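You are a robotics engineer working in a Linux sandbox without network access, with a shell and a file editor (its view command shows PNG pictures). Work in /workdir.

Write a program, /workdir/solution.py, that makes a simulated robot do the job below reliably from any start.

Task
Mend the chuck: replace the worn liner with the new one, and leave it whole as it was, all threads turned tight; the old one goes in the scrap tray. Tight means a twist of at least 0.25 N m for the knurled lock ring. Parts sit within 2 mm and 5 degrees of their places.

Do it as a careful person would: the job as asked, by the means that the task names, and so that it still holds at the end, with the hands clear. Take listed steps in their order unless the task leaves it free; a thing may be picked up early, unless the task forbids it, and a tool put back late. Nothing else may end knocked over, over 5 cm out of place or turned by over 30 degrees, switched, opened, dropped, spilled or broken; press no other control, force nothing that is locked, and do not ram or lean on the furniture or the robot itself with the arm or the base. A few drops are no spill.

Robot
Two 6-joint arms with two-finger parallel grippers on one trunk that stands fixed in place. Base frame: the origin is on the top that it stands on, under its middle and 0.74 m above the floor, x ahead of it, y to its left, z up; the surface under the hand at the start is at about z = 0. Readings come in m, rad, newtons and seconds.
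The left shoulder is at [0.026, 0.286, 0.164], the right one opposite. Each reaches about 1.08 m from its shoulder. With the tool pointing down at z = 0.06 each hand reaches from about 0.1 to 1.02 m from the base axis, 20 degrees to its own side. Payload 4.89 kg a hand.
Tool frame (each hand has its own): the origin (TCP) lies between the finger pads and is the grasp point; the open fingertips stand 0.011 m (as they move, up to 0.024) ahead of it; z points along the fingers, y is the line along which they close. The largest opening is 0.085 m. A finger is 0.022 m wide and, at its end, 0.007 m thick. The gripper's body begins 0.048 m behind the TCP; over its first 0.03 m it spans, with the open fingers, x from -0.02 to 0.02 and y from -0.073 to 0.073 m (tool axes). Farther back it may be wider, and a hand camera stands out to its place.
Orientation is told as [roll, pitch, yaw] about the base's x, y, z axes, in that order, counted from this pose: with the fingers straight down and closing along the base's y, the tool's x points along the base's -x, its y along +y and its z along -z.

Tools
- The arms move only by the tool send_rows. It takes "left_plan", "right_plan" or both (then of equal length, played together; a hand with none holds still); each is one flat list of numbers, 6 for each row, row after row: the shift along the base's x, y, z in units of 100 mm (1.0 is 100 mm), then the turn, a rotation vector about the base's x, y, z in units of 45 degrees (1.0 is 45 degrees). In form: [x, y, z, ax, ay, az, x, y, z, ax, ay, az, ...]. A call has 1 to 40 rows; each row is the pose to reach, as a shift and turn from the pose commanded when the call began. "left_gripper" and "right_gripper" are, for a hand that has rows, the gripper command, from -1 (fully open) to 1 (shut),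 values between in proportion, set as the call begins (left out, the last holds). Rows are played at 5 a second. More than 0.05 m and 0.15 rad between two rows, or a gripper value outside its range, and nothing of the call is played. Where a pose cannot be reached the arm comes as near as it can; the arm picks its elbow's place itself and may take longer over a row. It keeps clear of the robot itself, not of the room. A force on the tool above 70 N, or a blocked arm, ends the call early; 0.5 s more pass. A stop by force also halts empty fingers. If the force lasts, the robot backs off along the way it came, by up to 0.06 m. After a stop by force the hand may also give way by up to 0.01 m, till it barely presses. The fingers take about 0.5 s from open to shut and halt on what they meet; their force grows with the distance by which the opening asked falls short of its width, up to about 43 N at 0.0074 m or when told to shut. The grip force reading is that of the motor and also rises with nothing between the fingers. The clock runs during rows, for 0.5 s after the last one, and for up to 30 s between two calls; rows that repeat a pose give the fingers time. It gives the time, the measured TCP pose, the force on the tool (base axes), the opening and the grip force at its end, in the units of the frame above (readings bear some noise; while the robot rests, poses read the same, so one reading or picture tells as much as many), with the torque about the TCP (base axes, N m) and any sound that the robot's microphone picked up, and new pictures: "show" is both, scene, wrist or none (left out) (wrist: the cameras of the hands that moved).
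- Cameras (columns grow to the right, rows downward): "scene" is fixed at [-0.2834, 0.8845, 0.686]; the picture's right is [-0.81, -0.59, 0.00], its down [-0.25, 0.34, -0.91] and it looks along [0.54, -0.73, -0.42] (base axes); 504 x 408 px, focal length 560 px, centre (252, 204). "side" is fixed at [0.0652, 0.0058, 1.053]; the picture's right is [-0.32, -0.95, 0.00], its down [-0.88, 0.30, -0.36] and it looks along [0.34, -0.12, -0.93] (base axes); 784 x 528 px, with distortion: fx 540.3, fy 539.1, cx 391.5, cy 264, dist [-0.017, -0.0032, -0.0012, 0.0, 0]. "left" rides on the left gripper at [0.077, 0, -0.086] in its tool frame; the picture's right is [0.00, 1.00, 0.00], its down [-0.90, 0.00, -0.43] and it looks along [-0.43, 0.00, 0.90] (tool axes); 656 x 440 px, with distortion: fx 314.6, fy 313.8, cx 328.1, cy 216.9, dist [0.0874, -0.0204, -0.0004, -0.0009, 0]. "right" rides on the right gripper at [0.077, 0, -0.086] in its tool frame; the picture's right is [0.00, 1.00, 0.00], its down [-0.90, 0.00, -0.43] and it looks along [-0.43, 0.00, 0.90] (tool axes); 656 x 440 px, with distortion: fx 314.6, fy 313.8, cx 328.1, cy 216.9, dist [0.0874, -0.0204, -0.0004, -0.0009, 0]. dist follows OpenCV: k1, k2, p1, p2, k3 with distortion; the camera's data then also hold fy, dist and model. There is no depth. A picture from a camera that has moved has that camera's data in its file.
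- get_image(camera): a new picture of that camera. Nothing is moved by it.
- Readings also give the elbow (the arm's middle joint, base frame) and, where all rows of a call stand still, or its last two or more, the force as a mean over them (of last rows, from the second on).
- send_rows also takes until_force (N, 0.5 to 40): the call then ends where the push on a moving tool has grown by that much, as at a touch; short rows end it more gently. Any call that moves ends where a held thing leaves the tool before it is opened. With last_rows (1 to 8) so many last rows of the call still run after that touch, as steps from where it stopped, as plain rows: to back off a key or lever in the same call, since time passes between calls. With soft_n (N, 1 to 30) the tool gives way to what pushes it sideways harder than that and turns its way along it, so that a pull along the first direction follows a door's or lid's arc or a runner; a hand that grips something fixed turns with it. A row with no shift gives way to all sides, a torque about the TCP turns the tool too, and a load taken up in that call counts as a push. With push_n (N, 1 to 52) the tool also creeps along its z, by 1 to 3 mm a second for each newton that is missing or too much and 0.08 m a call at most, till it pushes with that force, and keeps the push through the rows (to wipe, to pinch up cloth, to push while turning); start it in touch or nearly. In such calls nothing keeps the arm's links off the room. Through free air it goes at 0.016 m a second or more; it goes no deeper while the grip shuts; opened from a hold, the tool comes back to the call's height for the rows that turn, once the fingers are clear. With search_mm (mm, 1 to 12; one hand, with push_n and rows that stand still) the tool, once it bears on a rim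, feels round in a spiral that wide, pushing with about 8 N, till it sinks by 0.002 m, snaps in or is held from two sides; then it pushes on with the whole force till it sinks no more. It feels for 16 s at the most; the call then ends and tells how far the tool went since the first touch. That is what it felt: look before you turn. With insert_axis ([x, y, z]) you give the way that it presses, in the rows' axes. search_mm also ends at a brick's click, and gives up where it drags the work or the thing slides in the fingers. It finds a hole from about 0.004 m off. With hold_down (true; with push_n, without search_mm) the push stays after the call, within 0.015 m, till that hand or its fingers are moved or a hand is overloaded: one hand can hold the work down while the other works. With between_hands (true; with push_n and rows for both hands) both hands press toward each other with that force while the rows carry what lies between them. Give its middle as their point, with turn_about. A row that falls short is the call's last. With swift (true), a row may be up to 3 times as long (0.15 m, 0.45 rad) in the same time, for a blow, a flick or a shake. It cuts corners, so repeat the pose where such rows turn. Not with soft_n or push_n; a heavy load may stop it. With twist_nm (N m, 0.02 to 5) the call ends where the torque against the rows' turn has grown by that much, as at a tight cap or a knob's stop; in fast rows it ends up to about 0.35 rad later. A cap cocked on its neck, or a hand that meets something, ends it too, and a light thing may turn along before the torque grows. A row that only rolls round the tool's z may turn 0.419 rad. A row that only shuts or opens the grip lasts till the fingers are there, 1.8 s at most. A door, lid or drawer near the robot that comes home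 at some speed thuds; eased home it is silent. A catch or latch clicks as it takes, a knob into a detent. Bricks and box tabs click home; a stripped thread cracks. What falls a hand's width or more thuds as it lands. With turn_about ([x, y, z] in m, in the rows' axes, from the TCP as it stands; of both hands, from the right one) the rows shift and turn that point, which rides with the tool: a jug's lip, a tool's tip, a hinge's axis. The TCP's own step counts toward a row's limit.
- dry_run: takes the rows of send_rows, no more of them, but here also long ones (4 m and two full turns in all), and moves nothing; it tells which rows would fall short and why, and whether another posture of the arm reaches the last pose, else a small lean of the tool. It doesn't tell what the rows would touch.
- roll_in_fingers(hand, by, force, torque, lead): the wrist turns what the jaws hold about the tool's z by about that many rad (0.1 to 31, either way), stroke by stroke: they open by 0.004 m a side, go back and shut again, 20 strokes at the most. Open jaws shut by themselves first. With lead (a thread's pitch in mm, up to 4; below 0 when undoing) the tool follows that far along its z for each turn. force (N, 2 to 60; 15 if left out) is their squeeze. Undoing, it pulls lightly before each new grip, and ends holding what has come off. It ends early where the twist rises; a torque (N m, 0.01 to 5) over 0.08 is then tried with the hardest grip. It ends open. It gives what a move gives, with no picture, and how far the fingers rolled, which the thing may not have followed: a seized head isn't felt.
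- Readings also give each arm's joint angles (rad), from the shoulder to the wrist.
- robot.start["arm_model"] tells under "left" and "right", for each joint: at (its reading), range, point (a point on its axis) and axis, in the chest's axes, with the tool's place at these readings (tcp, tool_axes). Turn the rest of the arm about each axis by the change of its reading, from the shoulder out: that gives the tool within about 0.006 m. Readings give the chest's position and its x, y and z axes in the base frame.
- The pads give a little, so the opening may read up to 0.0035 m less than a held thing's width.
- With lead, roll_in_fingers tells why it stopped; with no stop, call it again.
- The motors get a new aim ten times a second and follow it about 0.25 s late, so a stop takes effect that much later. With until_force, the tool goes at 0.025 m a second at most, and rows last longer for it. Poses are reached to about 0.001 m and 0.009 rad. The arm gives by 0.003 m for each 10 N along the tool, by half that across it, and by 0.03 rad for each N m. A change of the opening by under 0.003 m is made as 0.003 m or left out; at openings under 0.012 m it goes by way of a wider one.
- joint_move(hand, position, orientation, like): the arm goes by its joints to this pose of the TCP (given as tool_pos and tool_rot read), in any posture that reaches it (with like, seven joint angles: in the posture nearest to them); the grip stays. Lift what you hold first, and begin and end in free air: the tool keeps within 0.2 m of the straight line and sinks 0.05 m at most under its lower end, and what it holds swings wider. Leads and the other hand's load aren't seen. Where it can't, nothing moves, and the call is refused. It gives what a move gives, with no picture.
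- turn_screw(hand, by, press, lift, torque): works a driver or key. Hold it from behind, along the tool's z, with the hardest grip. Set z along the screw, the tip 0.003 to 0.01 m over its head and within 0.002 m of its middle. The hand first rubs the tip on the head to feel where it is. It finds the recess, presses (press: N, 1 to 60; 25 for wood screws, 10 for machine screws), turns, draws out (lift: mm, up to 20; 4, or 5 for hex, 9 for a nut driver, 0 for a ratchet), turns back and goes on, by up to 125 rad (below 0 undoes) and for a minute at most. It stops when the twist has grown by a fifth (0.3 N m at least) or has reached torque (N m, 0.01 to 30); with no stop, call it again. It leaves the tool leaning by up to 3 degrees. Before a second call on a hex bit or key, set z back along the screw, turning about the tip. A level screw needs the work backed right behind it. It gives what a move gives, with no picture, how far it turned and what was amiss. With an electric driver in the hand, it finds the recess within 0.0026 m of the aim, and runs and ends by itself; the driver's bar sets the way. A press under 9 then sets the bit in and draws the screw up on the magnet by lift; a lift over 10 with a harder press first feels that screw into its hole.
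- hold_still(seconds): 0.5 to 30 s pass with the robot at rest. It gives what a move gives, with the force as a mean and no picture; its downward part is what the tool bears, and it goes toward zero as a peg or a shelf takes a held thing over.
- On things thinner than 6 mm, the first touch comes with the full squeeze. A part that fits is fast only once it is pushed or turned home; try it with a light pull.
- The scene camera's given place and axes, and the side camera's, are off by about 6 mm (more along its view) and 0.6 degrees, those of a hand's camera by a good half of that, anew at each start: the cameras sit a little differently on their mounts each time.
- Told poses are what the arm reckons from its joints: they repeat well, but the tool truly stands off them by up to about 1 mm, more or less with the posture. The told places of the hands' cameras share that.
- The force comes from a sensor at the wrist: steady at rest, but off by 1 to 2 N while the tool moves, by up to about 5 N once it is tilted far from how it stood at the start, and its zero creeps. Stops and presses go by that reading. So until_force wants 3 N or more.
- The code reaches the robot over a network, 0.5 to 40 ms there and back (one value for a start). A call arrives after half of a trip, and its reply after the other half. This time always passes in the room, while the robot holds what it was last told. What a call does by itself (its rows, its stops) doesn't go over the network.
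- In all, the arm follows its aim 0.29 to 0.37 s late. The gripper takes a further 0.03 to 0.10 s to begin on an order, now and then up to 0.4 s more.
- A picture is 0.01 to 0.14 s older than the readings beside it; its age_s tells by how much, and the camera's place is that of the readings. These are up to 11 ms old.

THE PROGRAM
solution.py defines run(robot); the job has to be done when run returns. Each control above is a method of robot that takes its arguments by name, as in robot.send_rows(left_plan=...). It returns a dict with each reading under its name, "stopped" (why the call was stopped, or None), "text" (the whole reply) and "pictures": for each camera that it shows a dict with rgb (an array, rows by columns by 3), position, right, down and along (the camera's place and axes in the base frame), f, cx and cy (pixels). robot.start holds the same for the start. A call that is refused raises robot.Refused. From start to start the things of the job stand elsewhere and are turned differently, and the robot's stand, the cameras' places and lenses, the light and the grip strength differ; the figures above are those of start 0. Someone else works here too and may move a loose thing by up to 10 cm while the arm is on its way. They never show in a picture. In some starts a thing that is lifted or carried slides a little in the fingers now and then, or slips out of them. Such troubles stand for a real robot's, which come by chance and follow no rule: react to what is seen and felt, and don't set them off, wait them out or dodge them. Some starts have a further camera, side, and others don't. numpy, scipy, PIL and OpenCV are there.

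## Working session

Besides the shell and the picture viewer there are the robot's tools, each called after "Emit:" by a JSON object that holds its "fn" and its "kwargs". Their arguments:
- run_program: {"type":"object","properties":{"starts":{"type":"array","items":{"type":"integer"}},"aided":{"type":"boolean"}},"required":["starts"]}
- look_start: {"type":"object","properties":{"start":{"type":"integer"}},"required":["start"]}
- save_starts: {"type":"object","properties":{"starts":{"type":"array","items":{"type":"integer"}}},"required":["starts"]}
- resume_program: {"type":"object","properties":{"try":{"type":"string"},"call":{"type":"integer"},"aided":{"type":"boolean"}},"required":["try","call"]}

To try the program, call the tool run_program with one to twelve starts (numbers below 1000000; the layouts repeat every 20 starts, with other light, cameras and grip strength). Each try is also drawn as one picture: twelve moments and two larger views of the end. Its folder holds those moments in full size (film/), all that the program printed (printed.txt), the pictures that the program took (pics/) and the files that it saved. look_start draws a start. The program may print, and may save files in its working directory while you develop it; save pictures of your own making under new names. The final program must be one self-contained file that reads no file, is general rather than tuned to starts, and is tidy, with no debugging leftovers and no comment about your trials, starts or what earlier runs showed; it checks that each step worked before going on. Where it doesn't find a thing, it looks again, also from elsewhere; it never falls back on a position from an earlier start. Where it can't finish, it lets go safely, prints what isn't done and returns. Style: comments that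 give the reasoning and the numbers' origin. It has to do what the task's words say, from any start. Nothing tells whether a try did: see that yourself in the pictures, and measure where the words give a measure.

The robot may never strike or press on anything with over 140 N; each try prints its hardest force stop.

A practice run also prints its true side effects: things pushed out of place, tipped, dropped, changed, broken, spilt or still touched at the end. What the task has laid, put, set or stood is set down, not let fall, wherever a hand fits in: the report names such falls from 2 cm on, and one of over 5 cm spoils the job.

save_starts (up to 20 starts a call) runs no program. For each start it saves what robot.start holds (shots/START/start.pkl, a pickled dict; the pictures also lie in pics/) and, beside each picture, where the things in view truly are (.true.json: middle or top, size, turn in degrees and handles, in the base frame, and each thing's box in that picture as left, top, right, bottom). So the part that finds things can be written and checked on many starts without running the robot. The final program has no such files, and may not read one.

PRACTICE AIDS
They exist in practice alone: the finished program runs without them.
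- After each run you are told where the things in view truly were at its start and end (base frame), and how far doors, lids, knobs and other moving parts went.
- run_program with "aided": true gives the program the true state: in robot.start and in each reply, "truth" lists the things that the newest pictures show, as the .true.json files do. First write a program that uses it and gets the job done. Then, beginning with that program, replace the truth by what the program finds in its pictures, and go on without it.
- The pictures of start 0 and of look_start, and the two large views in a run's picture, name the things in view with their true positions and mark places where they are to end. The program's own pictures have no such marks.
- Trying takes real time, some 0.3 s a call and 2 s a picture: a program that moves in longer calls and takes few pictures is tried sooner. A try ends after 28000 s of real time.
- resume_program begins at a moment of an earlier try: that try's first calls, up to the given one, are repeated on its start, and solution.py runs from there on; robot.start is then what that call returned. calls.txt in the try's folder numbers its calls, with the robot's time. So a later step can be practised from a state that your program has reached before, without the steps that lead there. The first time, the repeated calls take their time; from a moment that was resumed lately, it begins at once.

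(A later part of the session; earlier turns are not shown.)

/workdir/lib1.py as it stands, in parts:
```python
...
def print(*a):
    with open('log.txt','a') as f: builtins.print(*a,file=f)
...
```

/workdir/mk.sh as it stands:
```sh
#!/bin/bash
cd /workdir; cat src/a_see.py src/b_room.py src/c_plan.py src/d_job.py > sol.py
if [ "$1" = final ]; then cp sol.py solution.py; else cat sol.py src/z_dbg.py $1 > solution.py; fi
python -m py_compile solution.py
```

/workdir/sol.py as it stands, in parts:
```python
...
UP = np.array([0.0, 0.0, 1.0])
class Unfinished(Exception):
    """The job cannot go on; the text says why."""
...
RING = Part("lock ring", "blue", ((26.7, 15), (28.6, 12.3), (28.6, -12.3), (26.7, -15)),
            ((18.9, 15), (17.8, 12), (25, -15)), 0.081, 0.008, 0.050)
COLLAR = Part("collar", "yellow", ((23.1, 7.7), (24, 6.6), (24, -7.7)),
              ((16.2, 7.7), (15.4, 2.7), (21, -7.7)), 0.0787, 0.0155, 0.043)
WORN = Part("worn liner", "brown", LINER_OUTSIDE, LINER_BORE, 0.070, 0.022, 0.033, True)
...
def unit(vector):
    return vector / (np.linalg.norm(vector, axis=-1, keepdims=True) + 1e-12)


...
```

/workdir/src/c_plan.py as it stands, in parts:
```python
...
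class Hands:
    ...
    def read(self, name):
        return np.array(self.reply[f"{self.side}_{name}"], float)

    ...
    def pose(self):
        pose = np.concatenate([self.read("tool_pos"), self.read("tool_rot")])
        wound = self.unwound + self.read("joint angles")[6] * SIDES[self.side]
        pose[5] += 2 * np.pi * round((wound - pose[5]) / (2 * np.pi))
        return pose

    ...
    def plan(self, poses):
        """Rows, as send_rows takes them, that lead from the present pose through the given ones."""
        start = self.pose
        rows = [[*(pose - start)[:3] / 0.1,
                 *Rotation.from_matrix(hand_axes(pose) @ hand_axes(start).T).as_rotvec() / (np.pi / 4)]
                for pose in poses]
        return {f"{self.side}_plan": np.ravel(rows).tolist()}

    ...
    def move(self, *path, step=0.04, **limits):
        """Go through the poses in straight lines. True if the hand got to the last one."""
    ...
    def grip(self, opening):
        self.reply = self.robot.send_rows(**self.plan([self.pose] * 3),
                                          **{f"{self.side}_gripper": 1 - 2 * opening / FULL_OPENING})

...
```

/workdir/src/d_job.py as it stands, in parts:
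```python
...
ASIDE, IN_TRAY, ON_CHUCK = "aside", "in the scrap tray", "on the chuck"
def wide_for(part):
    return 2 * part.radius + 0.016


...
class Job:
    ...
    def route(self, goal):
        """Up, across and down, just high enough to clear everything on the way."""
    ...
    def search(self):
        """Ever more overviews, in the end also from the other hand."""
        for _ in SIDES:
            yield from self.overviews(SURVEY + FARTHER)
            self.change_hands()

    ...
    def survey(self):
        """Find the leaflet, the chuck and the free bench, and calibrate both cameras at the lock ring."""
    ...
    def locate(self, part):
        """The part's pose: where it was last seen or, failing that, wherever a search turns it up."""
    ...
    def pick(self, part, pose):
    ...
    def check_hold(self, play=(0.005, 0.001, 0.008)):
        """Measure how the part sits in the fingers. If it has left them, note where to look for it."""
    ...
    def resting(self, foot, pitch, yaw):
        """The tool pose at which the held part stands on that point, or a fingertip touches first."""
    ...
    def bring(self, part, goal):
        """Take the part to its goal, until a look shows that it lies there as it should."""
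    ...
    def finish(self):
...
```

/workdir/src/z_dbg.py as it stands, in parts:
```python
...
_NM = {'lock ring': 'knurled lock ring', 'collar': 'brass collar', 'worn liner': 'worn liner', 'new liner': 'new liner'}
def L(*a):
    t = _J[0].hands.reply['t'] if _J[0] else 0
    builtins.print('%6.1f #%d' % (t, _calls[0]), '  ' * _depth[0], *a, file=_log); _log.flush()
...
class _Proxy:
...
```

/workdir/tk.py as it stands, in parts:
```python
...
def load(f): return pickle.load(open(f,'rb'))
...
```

```bash
cd /workdir; cat > src/x5.py <<'E'

def run(robot):
    j=Job(_Proxy(robot)); h=j.hands; r=j.room
    rng=np.random.default_rng(int(abs(robot.start['left_tool_pos'][0]*1e4+robot.start['right_tool_pos'][1]*1e7+robot.start['pictures']['left']['f']*1e3)))
    def truth(part):
        for cam in ('scene',h.side):
            t=[x for x in robot.get_image(camera=cam)['truth'] if x['name']==_NM[part.name]]
            if t: return t[0]
    j.survey()
    for part,top,n in ((RING,.0864,8),(COLLAR,.082,6),(WORN,.071,6)):
        try:
            j.bring(part,ASIDE)
            for k in range(n):
                for _ in range(4):
                    if not j.held: j.pick(part,j.locate(part))
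                if not j.held: raise Unfinished('no pick')
                way=unit((h.pose[:3]-r.chuck)*[1,1,0]); clear=(0.008,0.03)[rng.integers(2)]; off=rng.uniform(.015,.065)
                p=j.resting(r.chuck+way*off+UP*(top+clear),0,0)
                h.move(*j.route(p),step=.025)
                if not j.check_hold(): j.bring(part,ASIDE); continue
                h.grip(wide_for(part)); robot.hold_still(seconds=3); t=truth(part)
                L('DROP',part.name.replace(' ','_'),clear,'%.3f'%off,'%.2f'%np.arctan2(way[1],way[0]),'->',t and '%.3f %s %s'%(np.linalg.norm((t['centre']-r.chuck)[:2]),t['tilt'],t['centre']))
                j.check_hold(); t0=h.reply['t']
                j.bring(part,ASIDE); L('RECOVERED %.0f'%(h.reply['t']-t0))
        except Unfinished as e:
            L('LOST',e,truth(part)); r.parts.pop(part,None); j.whim=0
            if j.held: break
    j.finish()
E
./mk.sh src/x5.py
```

```text
(no output)
```

Emit:
{"fn": "run_program", "kwargs": {"starts": [20,21,22,23,24,25,26,27,28,29,30,31], "aided": true}}

```text
start 20: the program ran to its end; ended at 2076 s after 1707 calls; force stops 0; side effects: ck ring on the floor; picture: runs/069_start20/film.png
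truly, at the start (base frame, m): new liner middle [0.352, 0.097, 0.012], turned -57.0 degrees; brass collar middle [0.36, -0.05, 0.079], turned -90.0 degrees; knurled lock ring middle [0.36, -0.05, 0.075], turned -90.0 degrees; worn liner middle [0.36, -0.05, 0.07], turned -90.0 degrees; scrap tray top [0.263, -0.264, 0.004], turned -73.0 degrees; lotion bottle middle [0.67, -0.52, 0.072], turned -110.0 degrees; leaflet middle [0.586, 0.064, 0.133], turned -90.0 degrees; lotion bottle middle [0.71, -0.595, 0.072], turned -96.0 degrees; lotion bottle middle [0.64, -0.65, 0.072], turned -82.0 degrees
truly, at the end (base frame, m): new liner middle [0.352, 0.097, 0.012], turned -57.0 degrees; brass collar middle [0.219, -0.042, 0.008], turned -52.0 degrees; knurled lock ring middle [-3.412, 1.701, -0.712], turned -19.0 degrees; worn liner middle [0.403, -0.201, 0.02], turned 113.0 degrees; scrap tray top [0.263, -0.264, 0.004], turned -73.0 degrees; lotion bottle middle [0.67, -0.52, 0.072], turned -110.0 degrees; lotion bottle middle [0.64, -0.65, 0.072], turned -82.0 degrees

start 21: the program ran to its end; ended at 2553 s after 1906 calls; force stops 0; side effects: ck bottle1 was pushed out of place; picture: runs/069_start21/film.png
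truly, at the start (base frame, m): new liner middle [0.188, 0.116, 0.012], turned -166.0 degrees; brass collar middle [0.36, 0.1, 0.079], turned -90.0 degrees; knurled lock ring middle [0.36, 0.1, 0.075], turned -90.0 degrees; worn liner middle [0.36, 0.1, 0.07], turned -90.0 degrees; scrap tray top [0.233, -0.003, 0.004], turned -80.0 degrees; leaflet middle [0.602, 0.156, 0.133], turned -109.0 degrees; lotion bottle middle [0.67, -0.37, 0.072], turned -110.0 degrees
truly, at the end (base frame, m): new liner middle [0.188, 0.116, 0.012], turned -166.0 degrees; brass collar middle [0.726, -0.463, 0.024], turned -48.0 degrees; knurled lock ring middle [0.359, 0.254, 0.015], turned 90.0 degrees; worn liner middle [0.37, -0.091, 0.02], turned 113.0 degrees; scrap tray top [0.216, -0.004, 0.004], turned -79.0 degrees; lotion bottle middle [0.64, -0.5, 0.072], turned -82.0 degrees

start 22: the program ran to its end; ended at 2834 s after 2340 calls; force stops 0; side effects: none; picture: runs/069_start22/film.png
truly, at the start (base frame, m): new liner middle [0.242, 0.117, 0.012], turned -34.0 degrees; brass collar middle [0.31, -0.05, 0.079], turned -90.0 degrees; knurled lock ring middle [0.31, -0.05, 0.075], turned -90.0 degrees; worn liner middle [0.31, -0.05, 0.07], turned -90.0 degrees; scrap tray top [0.294, -0.226, 0.004], turned -61.0 degrees; leaflet middle [0.593, -0.104, 0.133], turned -105.0 degrees; lotion bottle middle [0.62, -0.52, 0.072], turned -110.0 degrees; lotion bottle middle [0.66, -0.595, 0.072], turned -96.0 degrees; scrap tray middle [0.294, -0.226, 0.018], turned -61.0 degrees; lotion bottle middle [0.59, -0.65, 0.072], turned -82.0 degrees
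truly, at the end (base frame, m): new liner middle [0.241, 0.118, 0.012], turned -34.0 degrees; brass collar middle [0.437, 0.061, 0.008], turned 171.0 degrees; knurled lock ring middle [0.287, 0.146, 0.015], turned 80.0 degrees; worn liner middle [0.396, 0.195, 0.012], turned 149.0 degrees; scrap tray top [0.294, -0.226, 0.004], turned -61.0 degrees; lotion bottle middle [0.62, -0.52, 0.072], turned -110.0 degrees; lotion bottle middle [0.59, -0.65, 0.072], turned -82.0 degrees; lotion bottle middle [0.66, -0.595, 0.072], turned -96.0 degrees

start 23: the program ran to its end; ended at 1985 s after 1644 calls; force stops 0; side effects: none; picture: runs/069_start23/film.png
truly, at the start (base frame, m): new liner middle [0.461, 0.1, 0.012], turned -45.0 degrees; brass collar middle [0.36, 0.1, 0.079], turned -90.0 degrees; knurled lock ring middle [0.36, 0.1, 0.075], turned -90.0 degrees; worn liner middle [0.36, 0.1, 0.07], turned -90.0 degrees; scrap tray top [0.342, -0.07, 0.004], turned -115.0 degrees; lotion bottle middle [0.67, -0.37, 0.072], turned -110.0 degrees; scrap tray middle [0.342, -0.07, 0.018], turned -115.0 degrees; leaflet middle [0.635, 0.134, 0.133], turned -88.0 degrees; lotion bottle middle [0.71, -0.445, 0.072], turned -96.0 degrees; lotion bottle middle [0.64, -0.5, 0.072], turned -82.0 degrees
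truly, at the end (base frame, m): new liner middle [0.461, 0.1, 0.012], turned -45.0 degrees; brass collar middle [0.194, 0.199, 0.008], turned -62.0 degrees; knurled lock ring middle [0.359, 0.255, 0.015], turned 178.0 degrees; worn liner middle [0.22, 0.046, 0.02], turned -90.0 degrees; scrap tray top [0.343, -0.07, 0.004], turned -115.0 degrees; lotion bottle middle [0.64, -0.5, 0.072], turned -82.0 degrees; lotion bottle middle [0.67, -0.37, 0.072], turned -110.0 degrees

start 24: the program ran to its end; ended at 938 s after 813 calls; force stops 0; side effects: ck ring on the floor; picture: runs/069_start24/film.png
truly, at the start (base frame, m): new liner middle [0.207, 0.248, 0.012], turned -124.0 degrees; brass collar middle [0.36, 0.1, 0.079], turned -90.0 degrees; knurled lock ring middle [0.36, 0.1, 0.075], turned -90.0 degrees; worn liner middle [0.36, 0.1, 0.07], turned -90.0 degrees; scrap tray top [0.314, -0.072, 0.004], turned -101.0 degrees; leaflet middle [0.616, 0.148, 0.133], turned -108.0 degrees; lotion bottle middle [0.67, -0.37, 0.072], turned -110.0 degrees; scrap tray middle [0.314, -0.072, 0.018], turned -101.0 degrees; lotion bottle middle [0.71, -0.445, 0.072], turned -96.0 degrees
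truly, at the end (base frame, m): new liner middle [0.207, 0.248, 0.012], turned -124.0 degrees; brass collar middle [0.361, 0.255, 0.008], turned -123.0 degrees; knurled lock ring middle [-3.337, 2.085, -0.725], turned 26.0 degrees; worn liner middle [0.005, 0.074, 0.02], turned -149.0 degrees; scrap tray top [0.314, -0.072, 0.004], turned -101.0 degrees; scrap tray middle [0.314, -0.072, 0.018], turned -101.0 degrees; lotion bottle middle [0.64, -0.5, 0.072], turned -82.0 degrees; lotion bottle middle [0.67, -0.37, 0.072], turned -110.0 degrees

start 25: the program ran to its end; ended at 1859 s after 1562 calls; force stops 0; side effects: ck ring on the floor; picture: runs/069_start25/film.png
truly, at the start (base frame, m): new liner middle [-0.004, 0.194, 0.012], turned 65.0 degrees; brass collar middle [0.21, 0.0, 0.079], turned -90.0 degrees; knurled lock ring middle [0.21, 0.0, 0.075], turned -90.0 degrees; worn liner middle [0.21, 0.0, 0.07], turned -90.0 degrees; scrap tray top [0.193, -0.197, 0.004], turned -61.0 degrees; leaflet middle [0.451, 0.051, 0.133], turned -96.0 degrees; lotion bottle middle [0.52, -0.47, 0.072], turned -110.0 degrees; lotion bottle middle [0.56, -0.545, 0.072], turned -96.0 degrees; scrap tray middle [0.193, -0.197, 0.018], turned -61.0 degrees
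truly, at the end (base frame, m): new liner middle [-0.004, 0.194, 0.012], turned 65.0 degrees; brass collar middle [0.269, 0.154, 0.008], turned 141.0 degrees; knurled lock ring middle [3.407, -1.881, -0.725], turned -121.0 degrees; worn liner middle [0.318, -0.247, 0.012], turned 159.0 degrees; scrap tray top [0.191, -0.2, 0.004], turned -60.0 degrees; lotion bottle middle [0.52, -0.47, 0.072], turned -110.0 degrees; lotion bottle middle [0.49, -0.6, 0.072], turned -82.0 degrees; lotion bottle middle [0.56, -0.545, 0.072], turned -96.0 degrees

start 26: the program ran to its end; ended at 1253 s after 975 calls; force stops 0; side effects: ck ring on the floor; picture: runs/069_start26/film.png
truly, at the start (base frame, m): new liner middle [0.399, 0.313, 0.012], turned -147.0 degrees; brass collar middle [0.36, 0.1, 0.079], turned -90.0 degrees; knurled lock ring middle [0.36, 0.1, 0.075], turned -90.0 degrees; worn liner middle [0.36, 0.1, 0.07], turned -90.0 degrees; scrap tray top [0.235, 0.092, 0.004], turned -83.0 degrees; leaflet middle [0.576, 0.032, 0.133], turned -87.0 degrees; scrap tray middle [0.235, 0.092, 0.018], turned -83.0 degrees
truly, at the end (base frame, m): new liner middle [0.399, 0.313, 0.012], turned -147.0 degrees; brass collar middle [0.144, -0.482, 0.024], turned 45.0 degrees; knurled lock ring middle [0.373, -1.774, -0.711], turned 33.0 degrees; worn liner middle [0.36, -0.057, 0.02], turned -2.0 degrees; scrap tray top [0.236, 0.09, 0.004], turned -84.0 degrees; lotion bottle middle [0.652, -0.506, 0.072], turned -71.0 degrees; lotion bottle middle [0.67, -0.37, 0.072], turned -110.0 degrees

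start 27: the program ran to its end; ended at 2386 s after 1844 calls; force stops 0; side effects: none; picture: runs/069_start27/film.png
truly, at the start (base frame, m): new liner middle [0.061, 0.149, 0.012], turned -114.0 degrees; brass collar middle [0.26, 0.1, 0.079], turned -90.0 degrees; knurled lock ring middle [0.26, 0.1, 0.075], turned -90.0 degrees; worn liner middle [0.26, 0.1, 0.07], turned -90.0 degrees; scrap tray top [0.165, -0.064, 0.004], turned -67.0 degrees; leaflet middle [0.57, 0.064, 0.133], turned -90.0 degrees; lotion bottle middle [0.57, -0.37, 0.072], turned -110.0 degrees
truly, at the end (base frame, m): new liner middle [0.061, 0.149, 0.012], turned -114.0 degrees; brass collar middle [0.384, -0.012, 0.008], turned 167.0 degrees; knurled lock ring middle [0.525, -0.455, 0.029], turned 117.0 degrees; worn liner middle [0.338, 0.25, 0.02], turned 67.0 degrees; scrap tray top [0.165, -0.064, 0.004], turned -67.0 degrees; lotion bottle middle [0.542, -0.504, 0.072], turned -82.0 degrees; lotion bottle middle [0.57, -0.37, 0.072], turned -110.0 degrees; lotion bottle middle [0.61, -0.445, 0.072], turned -96.0 degrees

start 28: the program ran to its end; ended at 2491 s after 2094 calls; force stops 0; side effects: none; picture: runs/069_start28/film.png
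truly, at the start (base frame, m): new liner middle [0.228, 0.148, 0.012], turned 76.0 degrees; brass collar middle [0.31, 0.05, 0.079], turned -90.0 degrees; knurled lock ring middle [0.31, 0.05, 0.075], turned -90.0 degrees; worn liner middle [0.31, 0.05, 0.07], turned -90.0 degrees; scrap tray top [0.368, -0.158, 0.004], turned -111.0 degrees; leaflet middle [0.604, -0.043, 0.133], turned -91.0 degrees; scrap tray middle [0.368, -0.158, 0.018], turned -111.0 degrees; lotion bottle middle [0.62, -0.42, 0.072], turned -110.0 degrees
truly, at the end (base frame, m): new liner middle [0.22, 0.152, 0.012], turned 68.0 degrees; brass collar middle [0.256, -0.065, 0.008], turned 138.0 degrees; knurled lock ring middle [0.319, 0.204, 0.015], turned 73.0 degrees; worn liner middle [0.413, 0.266, 0.02], turned 94.0 degrees; scrap tray top [0.368, -0.158, 0.004], turned -111.0 degrees; lotion bottle middle [0.59, -0.55, 0.072], turned -82.0 degrees; lotion bottle middle [0.62, -0.42, 0.072], turned -110.0 degrees; lotion bottle middle [0.66, -0.495, 0.072], turned -96.0 degrees

start 29: the program ran to its end; ended at 1149 s after 841 calls; force stops 0; side effects: ck ring on the floor; picture: runs/069_start29/film.png
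truly, at the start (base frame, m): new liner middle [0.251, 0.178, 0.012], turned -165.0 degrees; brass collar middle [0.36, 0.1, 0.079], turned -90.0 degrees; knurled lock ring middle [0.36, 0.1, 0.075], turned -90.0 degrees; worn liner middle [0.36, 0.1, 0.07], turned -90.0 degrees; scrap tray top [0.423, -0.126, 0.004], turned -81.0 degrees; lotion bottle middle [0.67, -0.37, 0.072], turned -110.0 degrees; scrap tray middle [0.423, -0.126, 0.018], turned -81.0 degrees; lotion bottle middle [0.71, -0.445, 0.072], turned -96.0 degrees; lotion bottle middle [0.64, -0.5, 0.072], turned -82.0 degrees; leaflet middle [0.558, 0.17, 0.133], turned -89.0 degrees
truly, at the end (base frame, m): new liner middle [0.251, 0.178, 0.012], turned -165.0 degrees; brass collar middle [0.36, 0.254, 0.008], turned 147.0 degrees; knurled lock ring middle [-3.408, -0.491, -0.711], turned -23.0 degrees; worn liner middle [0.279, 0.114, 0.012], turned -79.0 degrees; scrap tray top [0.423, -0.126, 0.004], turned -81.0 degrees; lotion bottle middle [0.64, -0.5, 0.072], turned -82.0 degrees; lotion bottle middle [0.67, -0.37, 0.072], turned -110.0 degrees

start 30: the program ran to its end; ended at 2202 s after 1765 calls; force stops 0; side effects: none; picture: runs/069_start30/film.png
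truly, at the start (base frame, m): new liner middle [0.168, -0.015, 0.012], turned -168.0 degrees; brass collar middle [0.31, 0.1, 0.079], turned -90.0 degrees; knurled lock ring middle [0.31, 0.1, 0.075], turned -90.0 degrees; worn liner middle [0.31, 0.1, 0.07], turned -90.0 degrees; scrap tray top [0.273, -0.07, 0.004], turned -74.0 degrees; leaflet middle [0.537, 0.029, 0.133], turned -77.0 degrees; lotion bottle middle [0.62, -0.37, 0.072], turned -110.0 degrees; scrap tray middle [0.273, -0.07, 0.018], turned -74.0 degrees; lotion bottle middle [0.66, -0.445, 0.072], turned -96.0 degrees; lotion bottle middle [0.59, -0.5, 0.072], turned -82.0 degrees
truly, at the end (base frame, m): new liner middle [0.168, -0.015, 0.012], turned -168.0 degrees; brass collar middle [0.459, 0.34, 0.008], turned -10.0 degrees; knurled lock ring middle [0.343, 0.303, 0.015], turned -68.0 degrees; worn liner middle [0.386, -0.189, 0.02], turned -90.0 degrees; scrap tray top [0.273, -0.07, 0.004], turned -74.0 degrees; lotion bottle middle [0.59, -0.5, 0.072], turned -82.0 degrees; lotion bottle middle [0.62, -0.37, 0.072], turned -110.0 degrees; lotion bottle middle [0.66, -0.445, 0.072], turned -96.0 degrees

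start 31: the program ran to its end; ended at 1562 s after 1158 calls; force stops 0; side effects: ck ring on the floor; picture: runs/069_start31/film.png
truly, at the start (base frame, m): new liner middle [0.177, 0.261, 0.012], turned -139.0 degrees; brass collar middle [0.21, 0.1, 0.079], turned -90.0 degrees; knurled lock ring middle [0.21, 0.1, 0.075], turned -90.0 degrees; worn liner middle [0.21, 0.1, 0.07], turned -90.0 degrees; scrap tray top [0.131, -0.096, 0.004], turned -101.0 degrees; leaflet middle [0.4, -0.012, 0.133], turned -94.0 degrees; scrap tray middle [0.131, -0.096, 0.018], turned -101.0 degrees
truly, at the end (base frame, m): new liner middle [0.177, 0.261, 0.012], turned -139.0 degrees; brass collar middle [0.339, 0.304, 0.008], turned 126.0 degrees; knurled lock ring middle [-1.136, -1.686, -0.711], turned -110.0 degrees; worn liner middle [0.457, 0.294, 0.02], turned -113.0 degrees; scrap tray top [0.131, -0.096, 0.004], turned -101.0 degrees; lotion bottle middle [0.49, -0.5, 0.072], turned -82.0 degrees; lotion bottle middle [0.56, -0.445, 0.072], turned -96.0 degrees; lotion bottle middle [0.52, -0.37, 0.072], turned -110.0 degrees
```

```bash
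cd /workdir; cat > dr.py <<'E'
import sys,glob,re,collections,numpy as np
rows=[]
for r in sorted(sum([glob.glob('runs/%s*'%a) for a in sys.argv[1:]],[])):
    L=[l for l in open(r+'/log.txt') if re.search(r' (DROP|LOST|RECOVERED) ',l)]
    for i,l in enumerate(L):
        m=re.search(r'#(\d+)\s+DROP (\S+) (\S+) (\S+) (\S+) -> (\S+)(?: (\S+) (.*))?',l)
        if m:
            nx=L[i+1] if i+1<len(L) else ''
            rows.append((r[5:],m[1],m[2],float(m[3]),float(m[4]),float(m[5]),float(m[6]) if m[6]!='None' else 9,int(m[7] or -1),m[8],'RECOVERED' in nx,nx.split(None,2)[-1].strip()[:60]))
for p in ('lock_ring','collar','worn_liner'):
    for c in sorted({x[3] for x in rows}):
        R=sorted([x for x in rows if x[2]==p and x[3]==c],key=lambda x:x[4])
        print(p,c,len(R),'lost',sum(not x[9] for x in R),'far',sum(x[6]>.3 for x in R),'side',sum(60<x[7]<120 or x[7]<0 for x in R))
        print('   ',' '.join('%d:%s%s%s'%(x[4]*1e3,'%d'%(x[6]*100),'s' if 60<x[7]<120 else 'u' if x[7]>=120 else '','' if x[9] else '!') for x in R))
for x in rows:
    if not x[9]: print(x)
print('mean rec',np.mean([float(x[10].split()[1]) for x in rows if x[9]]))
E
python dr.py 069; grep -h "< shift" runs/069*/log.txt | awk '{print $NF}' | sort | uniq -c
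```

```text
lock_ring 0.008 27 lost 2 far 4 side 7
    15:16u 18:11u 18:10u 20:11u 20:12u 21:49s 23:13u 27:26u 28:15 30:14u 31:13u 32:16u 32:16u 33:19 34:20 34:43s 38:15u 39:12u 43:9u 43:21s 46:29s 47:4s 47:61s! 56:16u 58:9 58:40s! 59:5
lock_ring 0.03 30 lost 5 far 7 side 8
    15:20u 16:15u 16:21u 18:10u 23:14u 28:21u 31:190s! 31:168s! 33:9u 35:188s! 42:15u 42:16u 43:29u 44:19u 46:33u 48:17u 48:10u 50:16s 51:14s 52:18u 53:21u 54:16s 54:210s! 54:42u 57:13u 57:272s! 58:5 60:11u 60:12u 60:6
collar 0.008 33 lost 1 far 1 side 1
    20:12 21:62s! 21:9u 22:9u 25:7u 28:13 29:8u 31:16 34:8u 35:7u 35:8u 39:11u 39:10u 39:11u 42:9u 43:9u 44:22u 47:12 47:14 49:5 51:7u 52:6 55:8u 57:5 59:5 60:11u 60:5 60:5 60:9 61:6 62:6 64:16 64:6
collar 0.03 29 lost 1 far 2 side 3
    17:15 23:49s 28:8u 29:12u 30:20 30:11s 31:11u 31:11u 35:67s! 38:18 40:8u 42:10u 44:17 44:13u 45:5 48:8u 49:12 51:9 51:5 52:5 52:5 53:5 54:5 58:25u 60:6 61:17 61:6 64:17u 64:10u
worn_liner 0.008 12 lost 3 far 2 side 4
    16:1 29:12s 29:8u 30:34s! 30:18 38:13 44:12u 45:4 49:22s! 55:5 61:41s! 64:16
worn_liner 0.03 18 lost 7 far 5 side 8
    17:32s 18:13 19:32s! 22:39s 27:51s! 29:9u 29:10s! 35:20 39:16s! 45:4u! 49:4 50:5u 51:15u 57:18u 61:7u 62:36s! 65:6 65:19s!
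('069_start20', '762', 'lock_ring', 0.03, 0.031, 3.09, 1.905, 90, '[-1.356, 0.779, -0.711]', False, "LOST I cannot find the lock ring {'name': 'knurled lock ring")
('069_start20', '1298', 'worn_liner', 0.03, 0.027, -1.35, 0.516, 90, '[0.651, -0.476, 0.02]', False, "LOST I cannot get the worn liner to lie aside {'name': 'worn")
('069_start21', '1235', 'collar', 0.03, 0.035, -1.51, 0.671, 90, '[0.726, -0.463, 0.024]', False, "LOST I cannot get the collar to lie aside {'name': 'brass co")
('069_start21', '1524', 'worn_liner', 0.03, 0.019, -1.52, 0.321, 90, '[0.541, -0.166, 0.02]', False, "LOST I cannot get the worn liner to lie aside {'name': 'worn")
('069_start23', '1237', 'worn_liner', 0.03, 0.039, -2.77, 0.163, 90, '[0.205, 0.052, 0.02]', False, "LOST I cannot get the worn liner to lie aside {'name': 'worn")
('069_start24', '87', 'lock_ring', 0.03, 0.057, 1.56, 2.724, 90, '[-1.866, 1.672, -0.711]', False, "LOST I cannot find the lock ring {'name': 'knurled lock ring")
('069_start24', '541', 'worn_liner', 0.03, 0.062, -2.93, 0.368, 90, '[-0.008, 0.07, 0.02]', False, "LOST I cannot find the worn liner {'name': 'worn liner', 'ce")
('069_start25', '394', 'lock_ring', 0.03, 0.054, 1.21, 2.109, 90, '[2.299, -0.293, -0.711]', False, "LOST I cannot find the lock ring {'name': 'knurled lock ring")
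('069_start25', '1174', 'worn_liner', 0.008, 0.03, -1.32, 0.345, 90, '[0.227, -0.345, 0.02]', False, "LOST I cannot get the worn liner to lie aside {'name': 'worn")
('069_start26', '85', 'lock_ring', 0.03, 0.031, -1.56, 1.681, 90, '[0.482, -1.577, -0.711]', False, "LOST I cannot find the lock ring {'name': 'knurled lock ring")
('069_start26', '293', 'collar', 0.008, 0.021, -1.25, 0.621, 90, '[0.144, -0.482, 0.024]', False, "LOST I cannot get the collar to lie aside {'name': 'brass co")
('069_start26', '589', 'worn_liner', 0.008, 0.061, -1.56, 0.415, 90, '[0.424, -0.31, 0.02]', False, "LOST I cannot get the worn liner to lie aside {'name': 'worn")
('069_start27', '456', 'lock_ring', 0.008, 0.047, -0.72, 0.615, 90, '[0.525, -0.455, 0.029]', False, "LOST I cannot get the lock ring to lie aside {'name': 'knurl")
('069_start27', '1429', 'worn_liner', 0.03, 0.065, 0.3, 0.194, 90, '[0.448, 0.15, 0.02]', False, "LOST I cannot get the worn liner to lie aside {'name': 'worn")
('069_start28', '1677', 'worn_liner', 0.03, 0.045, 1.08, 0.048, 180, '[0.333, 0.091, 0.022]', False, "LOST I cannot get the worn liner to lie aside {'name': 'worn")
('069_start29', '87', 'lock_ring', 0.03, 0.035, -2.77, 1.884, 90, '[-1.444, -0.444, -0.711]', False, "LOST I cannot find the lock ring {'name': 'knurled lock ring")
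('069_start30', '1358', 'worn_liner', 0.008, 0.049, -1.32, 0.221, 90, '[0.43, -0.086, 0.02]', False, "LOST I cannot get the worn liner to lie aside {'name': 'worn")
('069_start31', '227', 'lock_ring', 0.008, 0.058, 1.03, 0.405, 90, '[-0.184, 0.195, 0.029]', False, "LOST I cannot find the lock ring {'name': 'knurled lock ring")
('069_start31', '764', 'worn_liner', 0.03, 0.029, 0.89, 0.103, 90, '[0.297, 0.153, 0.02]', False, "LOST I cannot get the worn liner to lie aside {'name': 'worn")
mean rec 72.02307692307693
     28 False
      7 True
```

```bash
cd /workdir; python - <<'E'
import glob,re,numpy as np
sl=[]
for r in sorted(glob.glob('runs/06[2569]*')):
    prev=None;part=None
    for l in open(r+'/log.txt'):
        m=re.search(r'> lift (\w+)',l)
        if m: part=m[1]; prev={'lock':-0.009,'collar':-0.0155}.get(part,-0.022); first=True
        m=re.search(r'#(\d+).*< check_hold True hold \[(.*?)\] lean (\S+)',l)
        if m and prev is not None:
            z=float(m[2].split()[2]); ln=float(m[3])
            if not first and z-prev<-0.003: sl.append((round((prev-z)*1e3,1),part,r[5:],m[1],ln))
            prev=z; first=False
print(len(sl)); print(sorted(sl,reverse=True))
E
python - <<'E'
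import glob,pickle
last=None
for f in sorted(glob.glob('/workdir/runs/069_start21/s*.pkl')):
    d=pickle.load(open(f,'rb')); b=[(t['centre'],t['tilt']) for t in d['truth'] if 'bottle' in t['name']]
    k=str(sorted(b))
    if len(b)>=2 and k!=last: print(f[-8:],d['state']['t'],k); last=k
E
grep -n "DROP collar 0.03 0.035" runs/069_start21/log.txt | cut -c1-120
```

```text
17
[(18.7, 'lock', '069_start28', '662', -0.279), (16.0, 'lock', '069_start30', '52', 0.0), (12.2, 'lock', '069_start30', '84', -0.007), (7.3, 'lock', '065_start28', '54', -0.004), (6.4, 'collar', '069_start28', '875', 0.014), (5.4, 'new', '062_start30', '156', -0.019), (5.3, 'new', '066_start25', '395', -0.016), (5.0, 'worn', '069_start25', '1461', -1.644), (5.0, 'lock', '069_start21', '561', -0.02), (5.0, 'lock', '066_start26', '532', -1.258), (4.3, 'collar', '066_start25', '434', -2.69), (4.1, 'worn', '069_start25', '1106', -0.019), (3.6, 'lock', '069_start25', '229', 0.546), (3.6, 'collar', '069_start28', '845', -0.976), (3.3, 'lock', '069_start25', '120', -1.252), (3.3, 'collar', '066_start28', '482', -1.013), (3.1, 'lock', '065_start29', '245', -2.684)]
s008.pkl 45.4 [([0.64, -0.5, 0.072], 0), ([0.67, -0.37, 0.072], 0)]
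s377.pkl 1614.4 [([0.64, -0.5, 0.072], 0), ([0.703, -0.381, 0.072], 0), ([0.755, -0.501, 0.072], 0)]
s380.pkl 1644.2 [([0.64, -0.5, 0.072], 0), ([0.702, -0.384, 0.072], 1), ([0.755, -0.501, 0.072], 0)]
s381.pkl 1670.4 [([0.64, -0.5, 0.072], 0), ([0.698, -0.381, 0.072], 0), ([0.755, -0.501, 0.072], 0)]
s382.pkl 1672.1 [([0.64, -0.5, 0.072], 0), ([0.695, -0.381, 0.072], 0), ([0.755, -0.501, 0.072], 0)]
s384.pkl 1708.5 [([0.64, -0.5, 0.072], 0), ([0.694, -0.381, 0.072], 0), ([0.755, -0.501, 0.072], 0)]
s392.pkl 1855.7 [([0.64, -0.5, 0.072], 0), ([0.693, -0.382, 0.072], 0), ([0.755, -0.501, 0.072], 0)]
s410.pkl 2110.7 [([0.64, -0.5, 0.072], 0), ([0.693, -0.382, 0.072], 0)]
s423.pkl 2172.3 [([0.64, -0.5, 0.072], 0), ([0.693, -0.382, 0.072], 0), ([0.755, -0.501, 0.072], 0)]
2292:1583.8 #1235  DROP collar 0.03 0.035 -1.51 -> 0.671 90 [0.726, -0.463, 0.024]
```

```bash
cd /workdir; grep -H "< shift True" runs/069*/log.txt | cut -c1-70; f=$(grep -l "< shift True" runs/069*/log.txt | head -1); grep -h -A22 "> shift" runs/069_start2[0258]/log.txt | grep -E "shift|move|inspect Pose|still" | head -50 | cut -c1-210
```

```text
runs/069_start20/log.txt: 830.8 #650      < shift True 
runs/069_start20/log.txt:1681.3 #1330      < shift True 
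runs/069_start22/log.txt: 667.4 #443      < shift True 
runs/069_start24/log.txt: 822.9 #636      < shift True 
runs/069_start26/log.txt: 557.9 #379      < shift True 
runs/069_start31/log.txt: 268.0 #117      < shift True 
runs/069_start31/log.txt:1095.8 #790      < shift True 
 811.9 #638      > shift lock ring Pose([0.0741 0.0254 0.0275] tilt 90.1 m 0.80)
 819.1 #643        > still_there lock ring Pose([0.0741 0.0254 0.0275] tilt 90.1 m 0.80)
 819.1 #644        < still_there True 
 821.9 #645        move left [0.0846 0.0281 0.0624 0.     0.3    0.2546] -> [0.0842 0.0282 0.0627 0.     0.3    0.255 ] F [-0.1 -0.6  0. ] True  
 828.1 #648        move left [ 0.2305  0.0325  0.0586 -0.002   0.298   0.255 ] -> [ 0.2304  0.0323  0.0626 -0.002   0.3     0.255 ] F [-0.1 -1.   0.7] False stopped in row 2 (left hand): the force on the tool c
 830.8 #650      < shift True 
 834.7 #656      < inspect Pose([0.2202 0.031  0.0268] tilt 89.2 m 0.91) 
1663.0 #1319      > shift worn liner Pose([ 0.652  -0.4769  0.0175] tilt 89.7 m 0.90)
1666.6 #1323        > still_there worn liner Pose([ 0.652  -0.4769  0.0175] tilt 89.7 m 0.90)
1666.6 #1324        < still_there True 
1669.3 #1325        move right [ 0.6464 -0.4709  0.0439  0.     -0.3    -0.8206] -> [ 0.6461 -0.4705  0.0442  0.     -0.299  -0.822 ] F [-0.3 -0.4  0.5] True  
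1678.6 #1328        move right [ 0.5193 -0.2445  0.0412  0.     -0.299  -0.822 ] -> [ 0.5193 -0.2447  0.0442  0.     -0.299  -0.822 ] F [0.5 0.  1.4] False stopped in row 2 (right hand): the force on the tool c
1681.3 #1330      < shift True 
1686.0 #1336      < inspect Pose([ 0.5248 -0.2502  0.0174] tilt 89.9 m 0.94) 
 649.0 #432      > shift lock ring Pose([ 0.3546 -0.0702  0.0385] tilt 93.3 m 0.66)
 654.8 #436        > still_there lock ring Pose([ 0.3546 -0.0702  0.0385] tilt 93.3 m 0.66)
 654.8 #437        < still_there True 
 657.6 #438        move right [ 0.3558 -0.0886  0.0711  0.      0.3    -1.5027] -> [ 0.3552 -0.0889  0.0714 -0.002   0.3    -1.499 ] F [-0.6 -0.2  0.3] True  
 664.6 #441        move right [ 0.4366 -0.0331  0.0562  0.004   0.302  -1.499 ] -> [ 0.4364 -0.0332  0.0614  0.004   0.302  -1.499 ] F [-0.9  0.2  1.6] False stopped in row 2 (right hand): the force on the tool
 667.4 #443      < shift True 
 673.3 #449      < inspect Pose([ 0.4352 -0.0139  0.0274] tilt 89.9 m 0.89) 
```

```bash
cd /workdir; grep -H -E "move .* False" runs/069*/log.txt | grep -v "the force on the t\|held thing left" | cut -c1-230 | head -20; grep -c "Traceback" runs/069*/log.txt; grep -h RECOVERED runs/069*/log.txt | awk '{print $NF}' | sort -n | tail -12 | tr '\n' ' '
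```

```text
runs/069_start20/log.txt: 653.6 #448      move left [ 0.145  -0.0398  0.0357  0.      0.      1.9774] -> [ 0.1464 -0.0393  0.0586  0.006   0.      1.969 ] F [ 0.  -0.1  0.8] False  
runs/069_start20/log.txt: 670.8 #463      move left [ 0.1457 -0.0418  0.0357  0.     -0.3     1.9717] -> [ 0.1531 -0.0532  0.0789  0.016  -0.297   1.953 ] F [ 1.2 -1.   0.6] False  
runs/069_start20/log.txt: 692.7 #483      move left [ 0.1449 -0.0398  0.0358  0.      0.      1.9753] -> [ 0.147  -0.0391  0.0475  0.005  -0.004   1.965 ] F [-0.2  0.   0.6] False  
runs/069_start20/log.txt: 710.5 #498      move left [ 0.1456 -0.0416  0.0362  0.     -0.3     1.9708] -> [ 0.153  -0.0529  0.0794  0.009  -0.298   1.951 ] F [ 1.3 -0.6  0.6] False  
runs/069_start21/log.txt:1653.8 #1273        move right [0.3598 0.0998 0.19   0.     0.     0.    ] -> [ 0.3581  0.0977  0.1855  0.      0.     -0.002 ] F [-0.1 -0.9 -0.3] False  
runs/069_start24/log.txt: 845.0 #663        move left [ 0.0021  0.0799  0.0597 -0.002  -0.452  -1.028 ] -> [ 0.0021  0.0799  0.0357 -0.002  -0.452  -1.028 ] F [ 0.2  0.5 -1.5] False  
runs/069_start24/log.txt: 846.2 #665        move left [ 0.0021  0.0799  0.0597 -0.002  -0.452  -1.028 ] -> [ 0.0021  0.0798  0.0357 -0.002  -0.452  -1.028 ] F [ 0.4  0.5 -1.5] False  
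runs/069_start24/log.txt: 847.5 #667        move left [ 0.0021  0.0799  0.0597 -0.002  -0.452  -1.028 ] -> [ 0.0021  0.0798  0.0357 -0.002  -0.452  -1.028 ] F [ 0.2  0.4 -1.5] False  
runs/069_start24/log.txt: 866.6 #693        move left [ 0.0022  0.0789  0.0588  0.     -0.452  -1.026 ] -> [ 0.0022  0.0791  0.0369 -0.001  -0.452  -1.026 ] F [ 0.1  0.6 -1.2] False  
runs/069_start24/log.txt: 867.9 #695        move left [ 0.0022  0.0789  0.0588  0.     -0.452  -1.026 ] -> [ 0.0022  0.079   0.0371 -0.001  -0.452  -1.026 ] F [ 0.3  0.8 -1.1] False  
runs/069_start24/log.txt: 870.3 #698      move left [-0.0081  0.0958  0.0775  0.     -0.452  -1.026 ] -> [ 0.0021  0.079   0.037  -0.001  -0.452  -1.026 ] F [ 0.4  0.7 -0.7] False stopped in row 1 (left hand): the arm was blocked 
runs/069_start24/log.txt: 871.7 #720            move left [0.3592 0.1004 0.19   0.     0.     0.    ] -> [ 0.0021  0.079   0.037  -0.001  -0.452  -1.026 ] F [ 0.3  0.7 -0.9] False  
runs/069_start24/log.txt: 872.6 #721            move left [0.38 0.5  0.38 0.   0.   0.  ] -> [ 0.0021  0.079   0.037  -0.001  -0.452  -1.026 ] F [ 0.4  1.  -0.9] False  
runs/069_start24/log.txt: 922.1 #772      move left [0.3592 0.1004 0.19   0.     0.     0.    ] -> [ 0.0021  0.079   0.0369 -0.002  -0.452  -1.026 ] F [ 0.5  0.6 -0.7] False  
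runs/069_start24/log.txt: 923.0 #773      move left [0.3  0.25 0.4  0.   0.3  0.  ] -> [ 0.0021  0.079   0.0369 -0.002  -0.452  -1.026 ] F [ 0.5  0.4 -0.9] False  
runs/069_start24/log.txt: 924.0 #775      move left [0.3592 0.1004 0.19   0.     0.     0.    ] -> [ 0.0021  0.079   0.0369 -0.002  -0.452  -1.026 ] F [ 0.6  0.7 -0.7] False  
runs/069_start24/log.txt: 924.9 #776      move left [0.4 0.  0.4 0.  0.3 0. ] -> [ 0.0021  0.079   0.0369 -0.002  -0.452  -1.026 ] F [ 0.6  0.5 -0.6] False  
runs/069_start24/log.txt: 925.9 #778      move left [0.3592 0.1004 0.19   0.     0.     0.    ] -> [ 0.0021  0.079   0.0369 -0.002  -0.452  -1.026 ] F [ 0.4  0.6 -0.6] False  
runs/069_start24/log.txt: 926.8 #779      move left [0.22 0.1  0.38 0.   0.44 0.  ] -> [ 0.0021  0.079   0.0369 -0.002  -0.452  -1.026 ] F [ 0.6  0.4 -0.7] False  
runs/069_start24/log.txt: 927.7 #781      move left [0.3592 0.1004 0.19   0.     0.     0.    ] -> [ 0.0021  0.079   0.0369 -0.002  -0.452  -1.026 ] F [ 0.4  0.5 -0.8] False  
runs/069_start20/log.txt:0
runs/069_start21/log.txt:0
runs/069_start22/log.txt:0
runs/069_start23/log.txt:0
runs/069_start24/log.txt:0
runs/069_start25/log.txt:0
runs/069_start26/log.txt:0
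runs/069_start27/log.txt:0
runs/069_start28/log.txt:0
runs/069_start29/log.txt:0
runs/069_start30/log.txt:0
runs/069_start31/log.txt:0
139 140 146 147 160 165 173 173 214 217 291 296 
```

```bash
cd /workdir; grep -n "" runs/069_start24/log.txt | awk -F'#' '{split($2,a," "); if (a[1]>=620 && a[1]<=666) print}' | grep -v "tray shot\|> choose" | cut -c1-200; cat > src/x4.py <<'E'

def run(robot):
    j=Job(_Proxy(robot)); h=j.hands; h.side='left'
    print(h.pose,h.read('joint angles'),h.read('elbow'))
    for d in ([0,0,.03],[.02,0,0],[0,.02,0],[-.02,0,0],[0,-.02,0],[.02,.02,.02],[0,0,0,0,.2,0],[0,0,0,0,0,.2],[0,0,0,0,0,-.2]):
        p=h.pose+np.r_[d,np.zeros(6-len(d))]
        print(d,robot.dry_run(**h.plan([p]))['text'][:260].replace('\n',' '))
    p0=h.pose
    for d in ([0,0,.03],[.01,0,.01],[0,.01,0.01],[0,0,.03]):
        h.move(h.pose+np.r_[d,0,0,0]); print(d,h.pose-p0,h.reply['text'][:200].replace('\n',' '))
    robot.get_image(camera='scene')
    try:
        h.reply=robot.joint_move(hand='left',position=[0.2,0.15,0.2],orientation=[0,0,0]); print(h.pose,h.reply['text'][:200])
    except Exception as e: print('refused',e)
E
./mk.sh src/x4.py
```

```text
994: 811.7 #620          dry left hand would fall short: row 10, 11, 12, 13, 14, 15 (row 10: the arm would meet the robot's body; short by 0.006 m and 0.227 ra
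995: 811.7 #621          dry left hand would fall short: row 13, 14 (row 13: the arm would meet the robot's body; short by 0.005 m and 5.498 rad; another postu
996: 811.7 #622          dry left hand would fall short: row 9, 10, 11, 12, 13, 14, 15 (row 9: the arm would meet the robot's body; short by 0.002 m and 0.105 
997: 811.7 #623          dry left hand would fall short: row 13, 14, 15 (row 13: joint 6 at its end (1 is at the shoulder); short by 0.002 m and 0.995 rad; no 
998: 811.7 #624          dry left hand would fall short: row 10, 11, 12, 13, 14, 15 (row 10: the arm would meet the robot's body; short by 0.003 m and 0.105 ra
999: 811.7 #625          dry left hand would fall short: row 3, 4, 5 (row 3: the arm would meet the robot's body; short by 0.041 m and 0.209 rad; no clear post
1000: 811.7 #626          dry left hand would fall short: row 5 (row 5: the arm would meet the robot's body; short by 0.02 m and 0.0 rad; no clear posture reach
1001: 811.7 #627          dry left hand would fall short: row 2, 3, 4 (row 2: the arm would meet the robot's body; short by 0.012 m and 0.035 rad; no clear post
1002: 811.7 #628        < choose [-0.0048  0.0766  0.0455  0.      0.     -2.1547] 
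1004: 811.7 #629        < choose [ 0.2244  0.0767  0.0474  0.      0.     -2.1547] 
1005: 813.9 #630        > still_there worn liner Pose([-0.0092  0.0699  0.0178] tilt 89.7 m 0.91)
1006: 813.9 #631          fit [shot180] worn liner Pose([-0.009   0.07    0.0185] tilt 89.8 m 0.92) line 0.92 cover 0.92 ERR [-1.  -0.  -1.5] true tilt 90
1007: 813.9 #631        < still_there True 
1008: 816.7 #632        move left [-0.0048  0.0766  0.0455  0.      0.     -2.1547] -> [-0.005   0.0768  0.0455  0.003   0.004  -2.156 ] F [ 0.  -0.3  0.7] True  
1009: 820.1 #634        move left [ 0.2244  0.0767  0.0774  0.      0.     -2.1547] -> [ 0.0531  0.0766  0.0972 -0.004  -0.002  -2.147 ] F [ 0.3 -0.3  0. ] False stopped in row 6 (left hand): the held
1010: 822.9 #636      < shift True 
1011: 822.9 #636    < pick None 
1012: 822.9 #636    > locate worn liner
1013: 822.9 #636      > inspect worn liner [0.0487 0.0699 0.0178] [-0.8343  0.5513  0.0051]
1014: 822.9 #636        > go_above [0.0487 0.0699 0.0178]
1016: 822.9 #637          < choose [0.0487 0.0699 0.1278 0.     0.     0.    ] 
1017: 827.7 #638        < go_above True 
1019: 827.7 #640        < choose [ 0.0491  0.1399  0.1282  0.004   0.     -0.004 ] 
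1020: 829.5 #642        > go_above [0.0062 0.0741 0.0202]
1022: 829.5 #643          < choose [0.0062 0.0741 0.1302 0.     0.     0.    ] 
1023: 831.4 #644        < go_above True 
1025: 831.4 #646          dry left hand would fall short: row 2, 3, 4 (row 2: the arm would meet the robot's body; short by 0.07 m and 0.0 rad; no clear posture
1026: 831.4 #647        < choose [0.0058 0.1444 0.1304 0.003  0.     0.005 ] 
1027: 833.2 #649        fit [shot183,shot184] worn liner Pose([0.0053 0.0755 0.0188] tilt 89.2 m 0.86) line 0.86 cover 0.89 ERR [-0.7  1.5 -1.2] true tilt 90
1028: 833.2 #649      < inspect Pose([0.0053 0.0755 0.0188] tilt 89.2 m 0.86) 
1029: 833.2 #649    < locate Pose([0.0053 0.0755 0.0188] tilt 89.2 m 0.86) 
1030: 833.2 #649    > lies_right worn liner Pose([0.0053 0.0755 0.0188] tilt 89.2 m 0.86) aside
1031: 833.2 #649    < lies_right False 
1032: 833.2 #649    > pick worn liner Pose([0.0053 0.0755 0.0188] tilt 89.2 m 0.86)
1034: 836.0 #651        dry left hand would fall short: row 7 (row 7: the arm would meet the robot's body; short by 0.038 m and 0.0 rad; no clear posture reac
1035: 836.0 #652        dry left hand would fall short: row 5, 6, 7, 8, 9, 10 (row 5: the arm would meet the robot's body; short by 0.004 m and 0.122 rad; ano
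1036: 836.0 #653        dry left hand would fall short: row 6, 7, 8, 9, 10, 11 (row 6: the arm would meet the robot's body; short by 0.009 m and 0.279 rad; no
1037: 836.0 #654        dry left hand would fall short: row 5, 6, 7 (row 5: the arm would meet the robot's body; short by 0.023 m and 0.314 rad; no clear post
1038: 836.0 #655        dry left hand would fall short: row 7 (row 7: the arm would meet the robot's body; short by 0.014 m and 0.0 rad; no clear posture reac
1039: 836.0 #656        dry left hand would fall short: row 4, 5, 6, 7 (row 4: the arm would meet the robot's body; short by 0.005 m and 0.052 rad; no clear p
1040: 836.0 #657      < choose [ 0.0026  0.0799  0.0296  0.     -0.45   -1.0254] 
1041: 839.6 #658      > still_there worn liner Pose([0.0053 0.0755 0.0188] tilt 89.2 m 0.86)
1042: 839.6 #659        fit [shot185] worn liner Pose([0.0054 0.0747 0.0191] tilt 90.6 m 0.96) line 0.96 cover 0.89 ERR [-0.6  0.7 -0.9] true tilt 90
1043: 839.6 #659      < still_there True 
1044: 842.5 #660      move left [ 0.0026  0.0799  0.0296  0.     -0.45   -1.0254] -> [ 0.0021  0.0798  0.0297 -0.002  -0.452  -1.028 ] F [ 0.2  0.6 -0.4] True  
1045: 842.5 #660      > still_there worn liner Pose([0.0053 0.0755 0.0188] tilt 89.2 m 0.86)
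1046: 842.5 #661        fit [shot186] worn liner Pose([0.0051 0.0751 0.0193] tilt 90.9 m 0.87) line 0.87 cover 0.86 ERR [-0.9  1.1 -0.7] true tilt 90
1047: 842.5 #661      < still_there True 
1048: 844.1 #662      > lift worn liner Pose([0.0053 0.0755 0.0188] tilt 89.2 m 0.86)
1049: 845.0 #663        move left [ 0.0021  0.0799  0.0597 -0.002  -0.452  -1.028 ] -> [ 0.0021  0.0799  0.0357 -0.002  -0.452  -1.028 ] F [ 0.2  0.5 -1.5] False  
1050: 845.0 #663        > check_hold
1051: 845.0 #664          fit [shot187] worn liner Pose([0.0039 0.0758 0.0254] tilt 91.1 m 0.78) line 0.78 cover 0.88 ERR [-1.1  1.8 -0.6] true tilt 90
1052: 845.0 #664        < check_hold True hold [-0.0005 -0.0005 -0.0112] lean 2.042
1053: 846.2 #665        move left [ 0.0021  0.0799  0.0597 -0.002  -0.452  -1.028 ] -> [ 0.0021  0.0798  0.0357 -0.002  -0.452  -1.028 ] F [ 0.4  0.5 -1.5] False  
1054: 846.2 #665        > check_hold
1055: 846.2 #666          fit [shot188] worn liner Pose([0.0039 0.0759 0.0255] tilt 91.1 m 0.78) line 0.78 cover 0.88 ERR [-1.1  1.9 -0.5] true tilt 90
1056: 846.2 #666        < check_hold True hold [-0.0006 -0.0005 -0.011 ] lean 2.042
```

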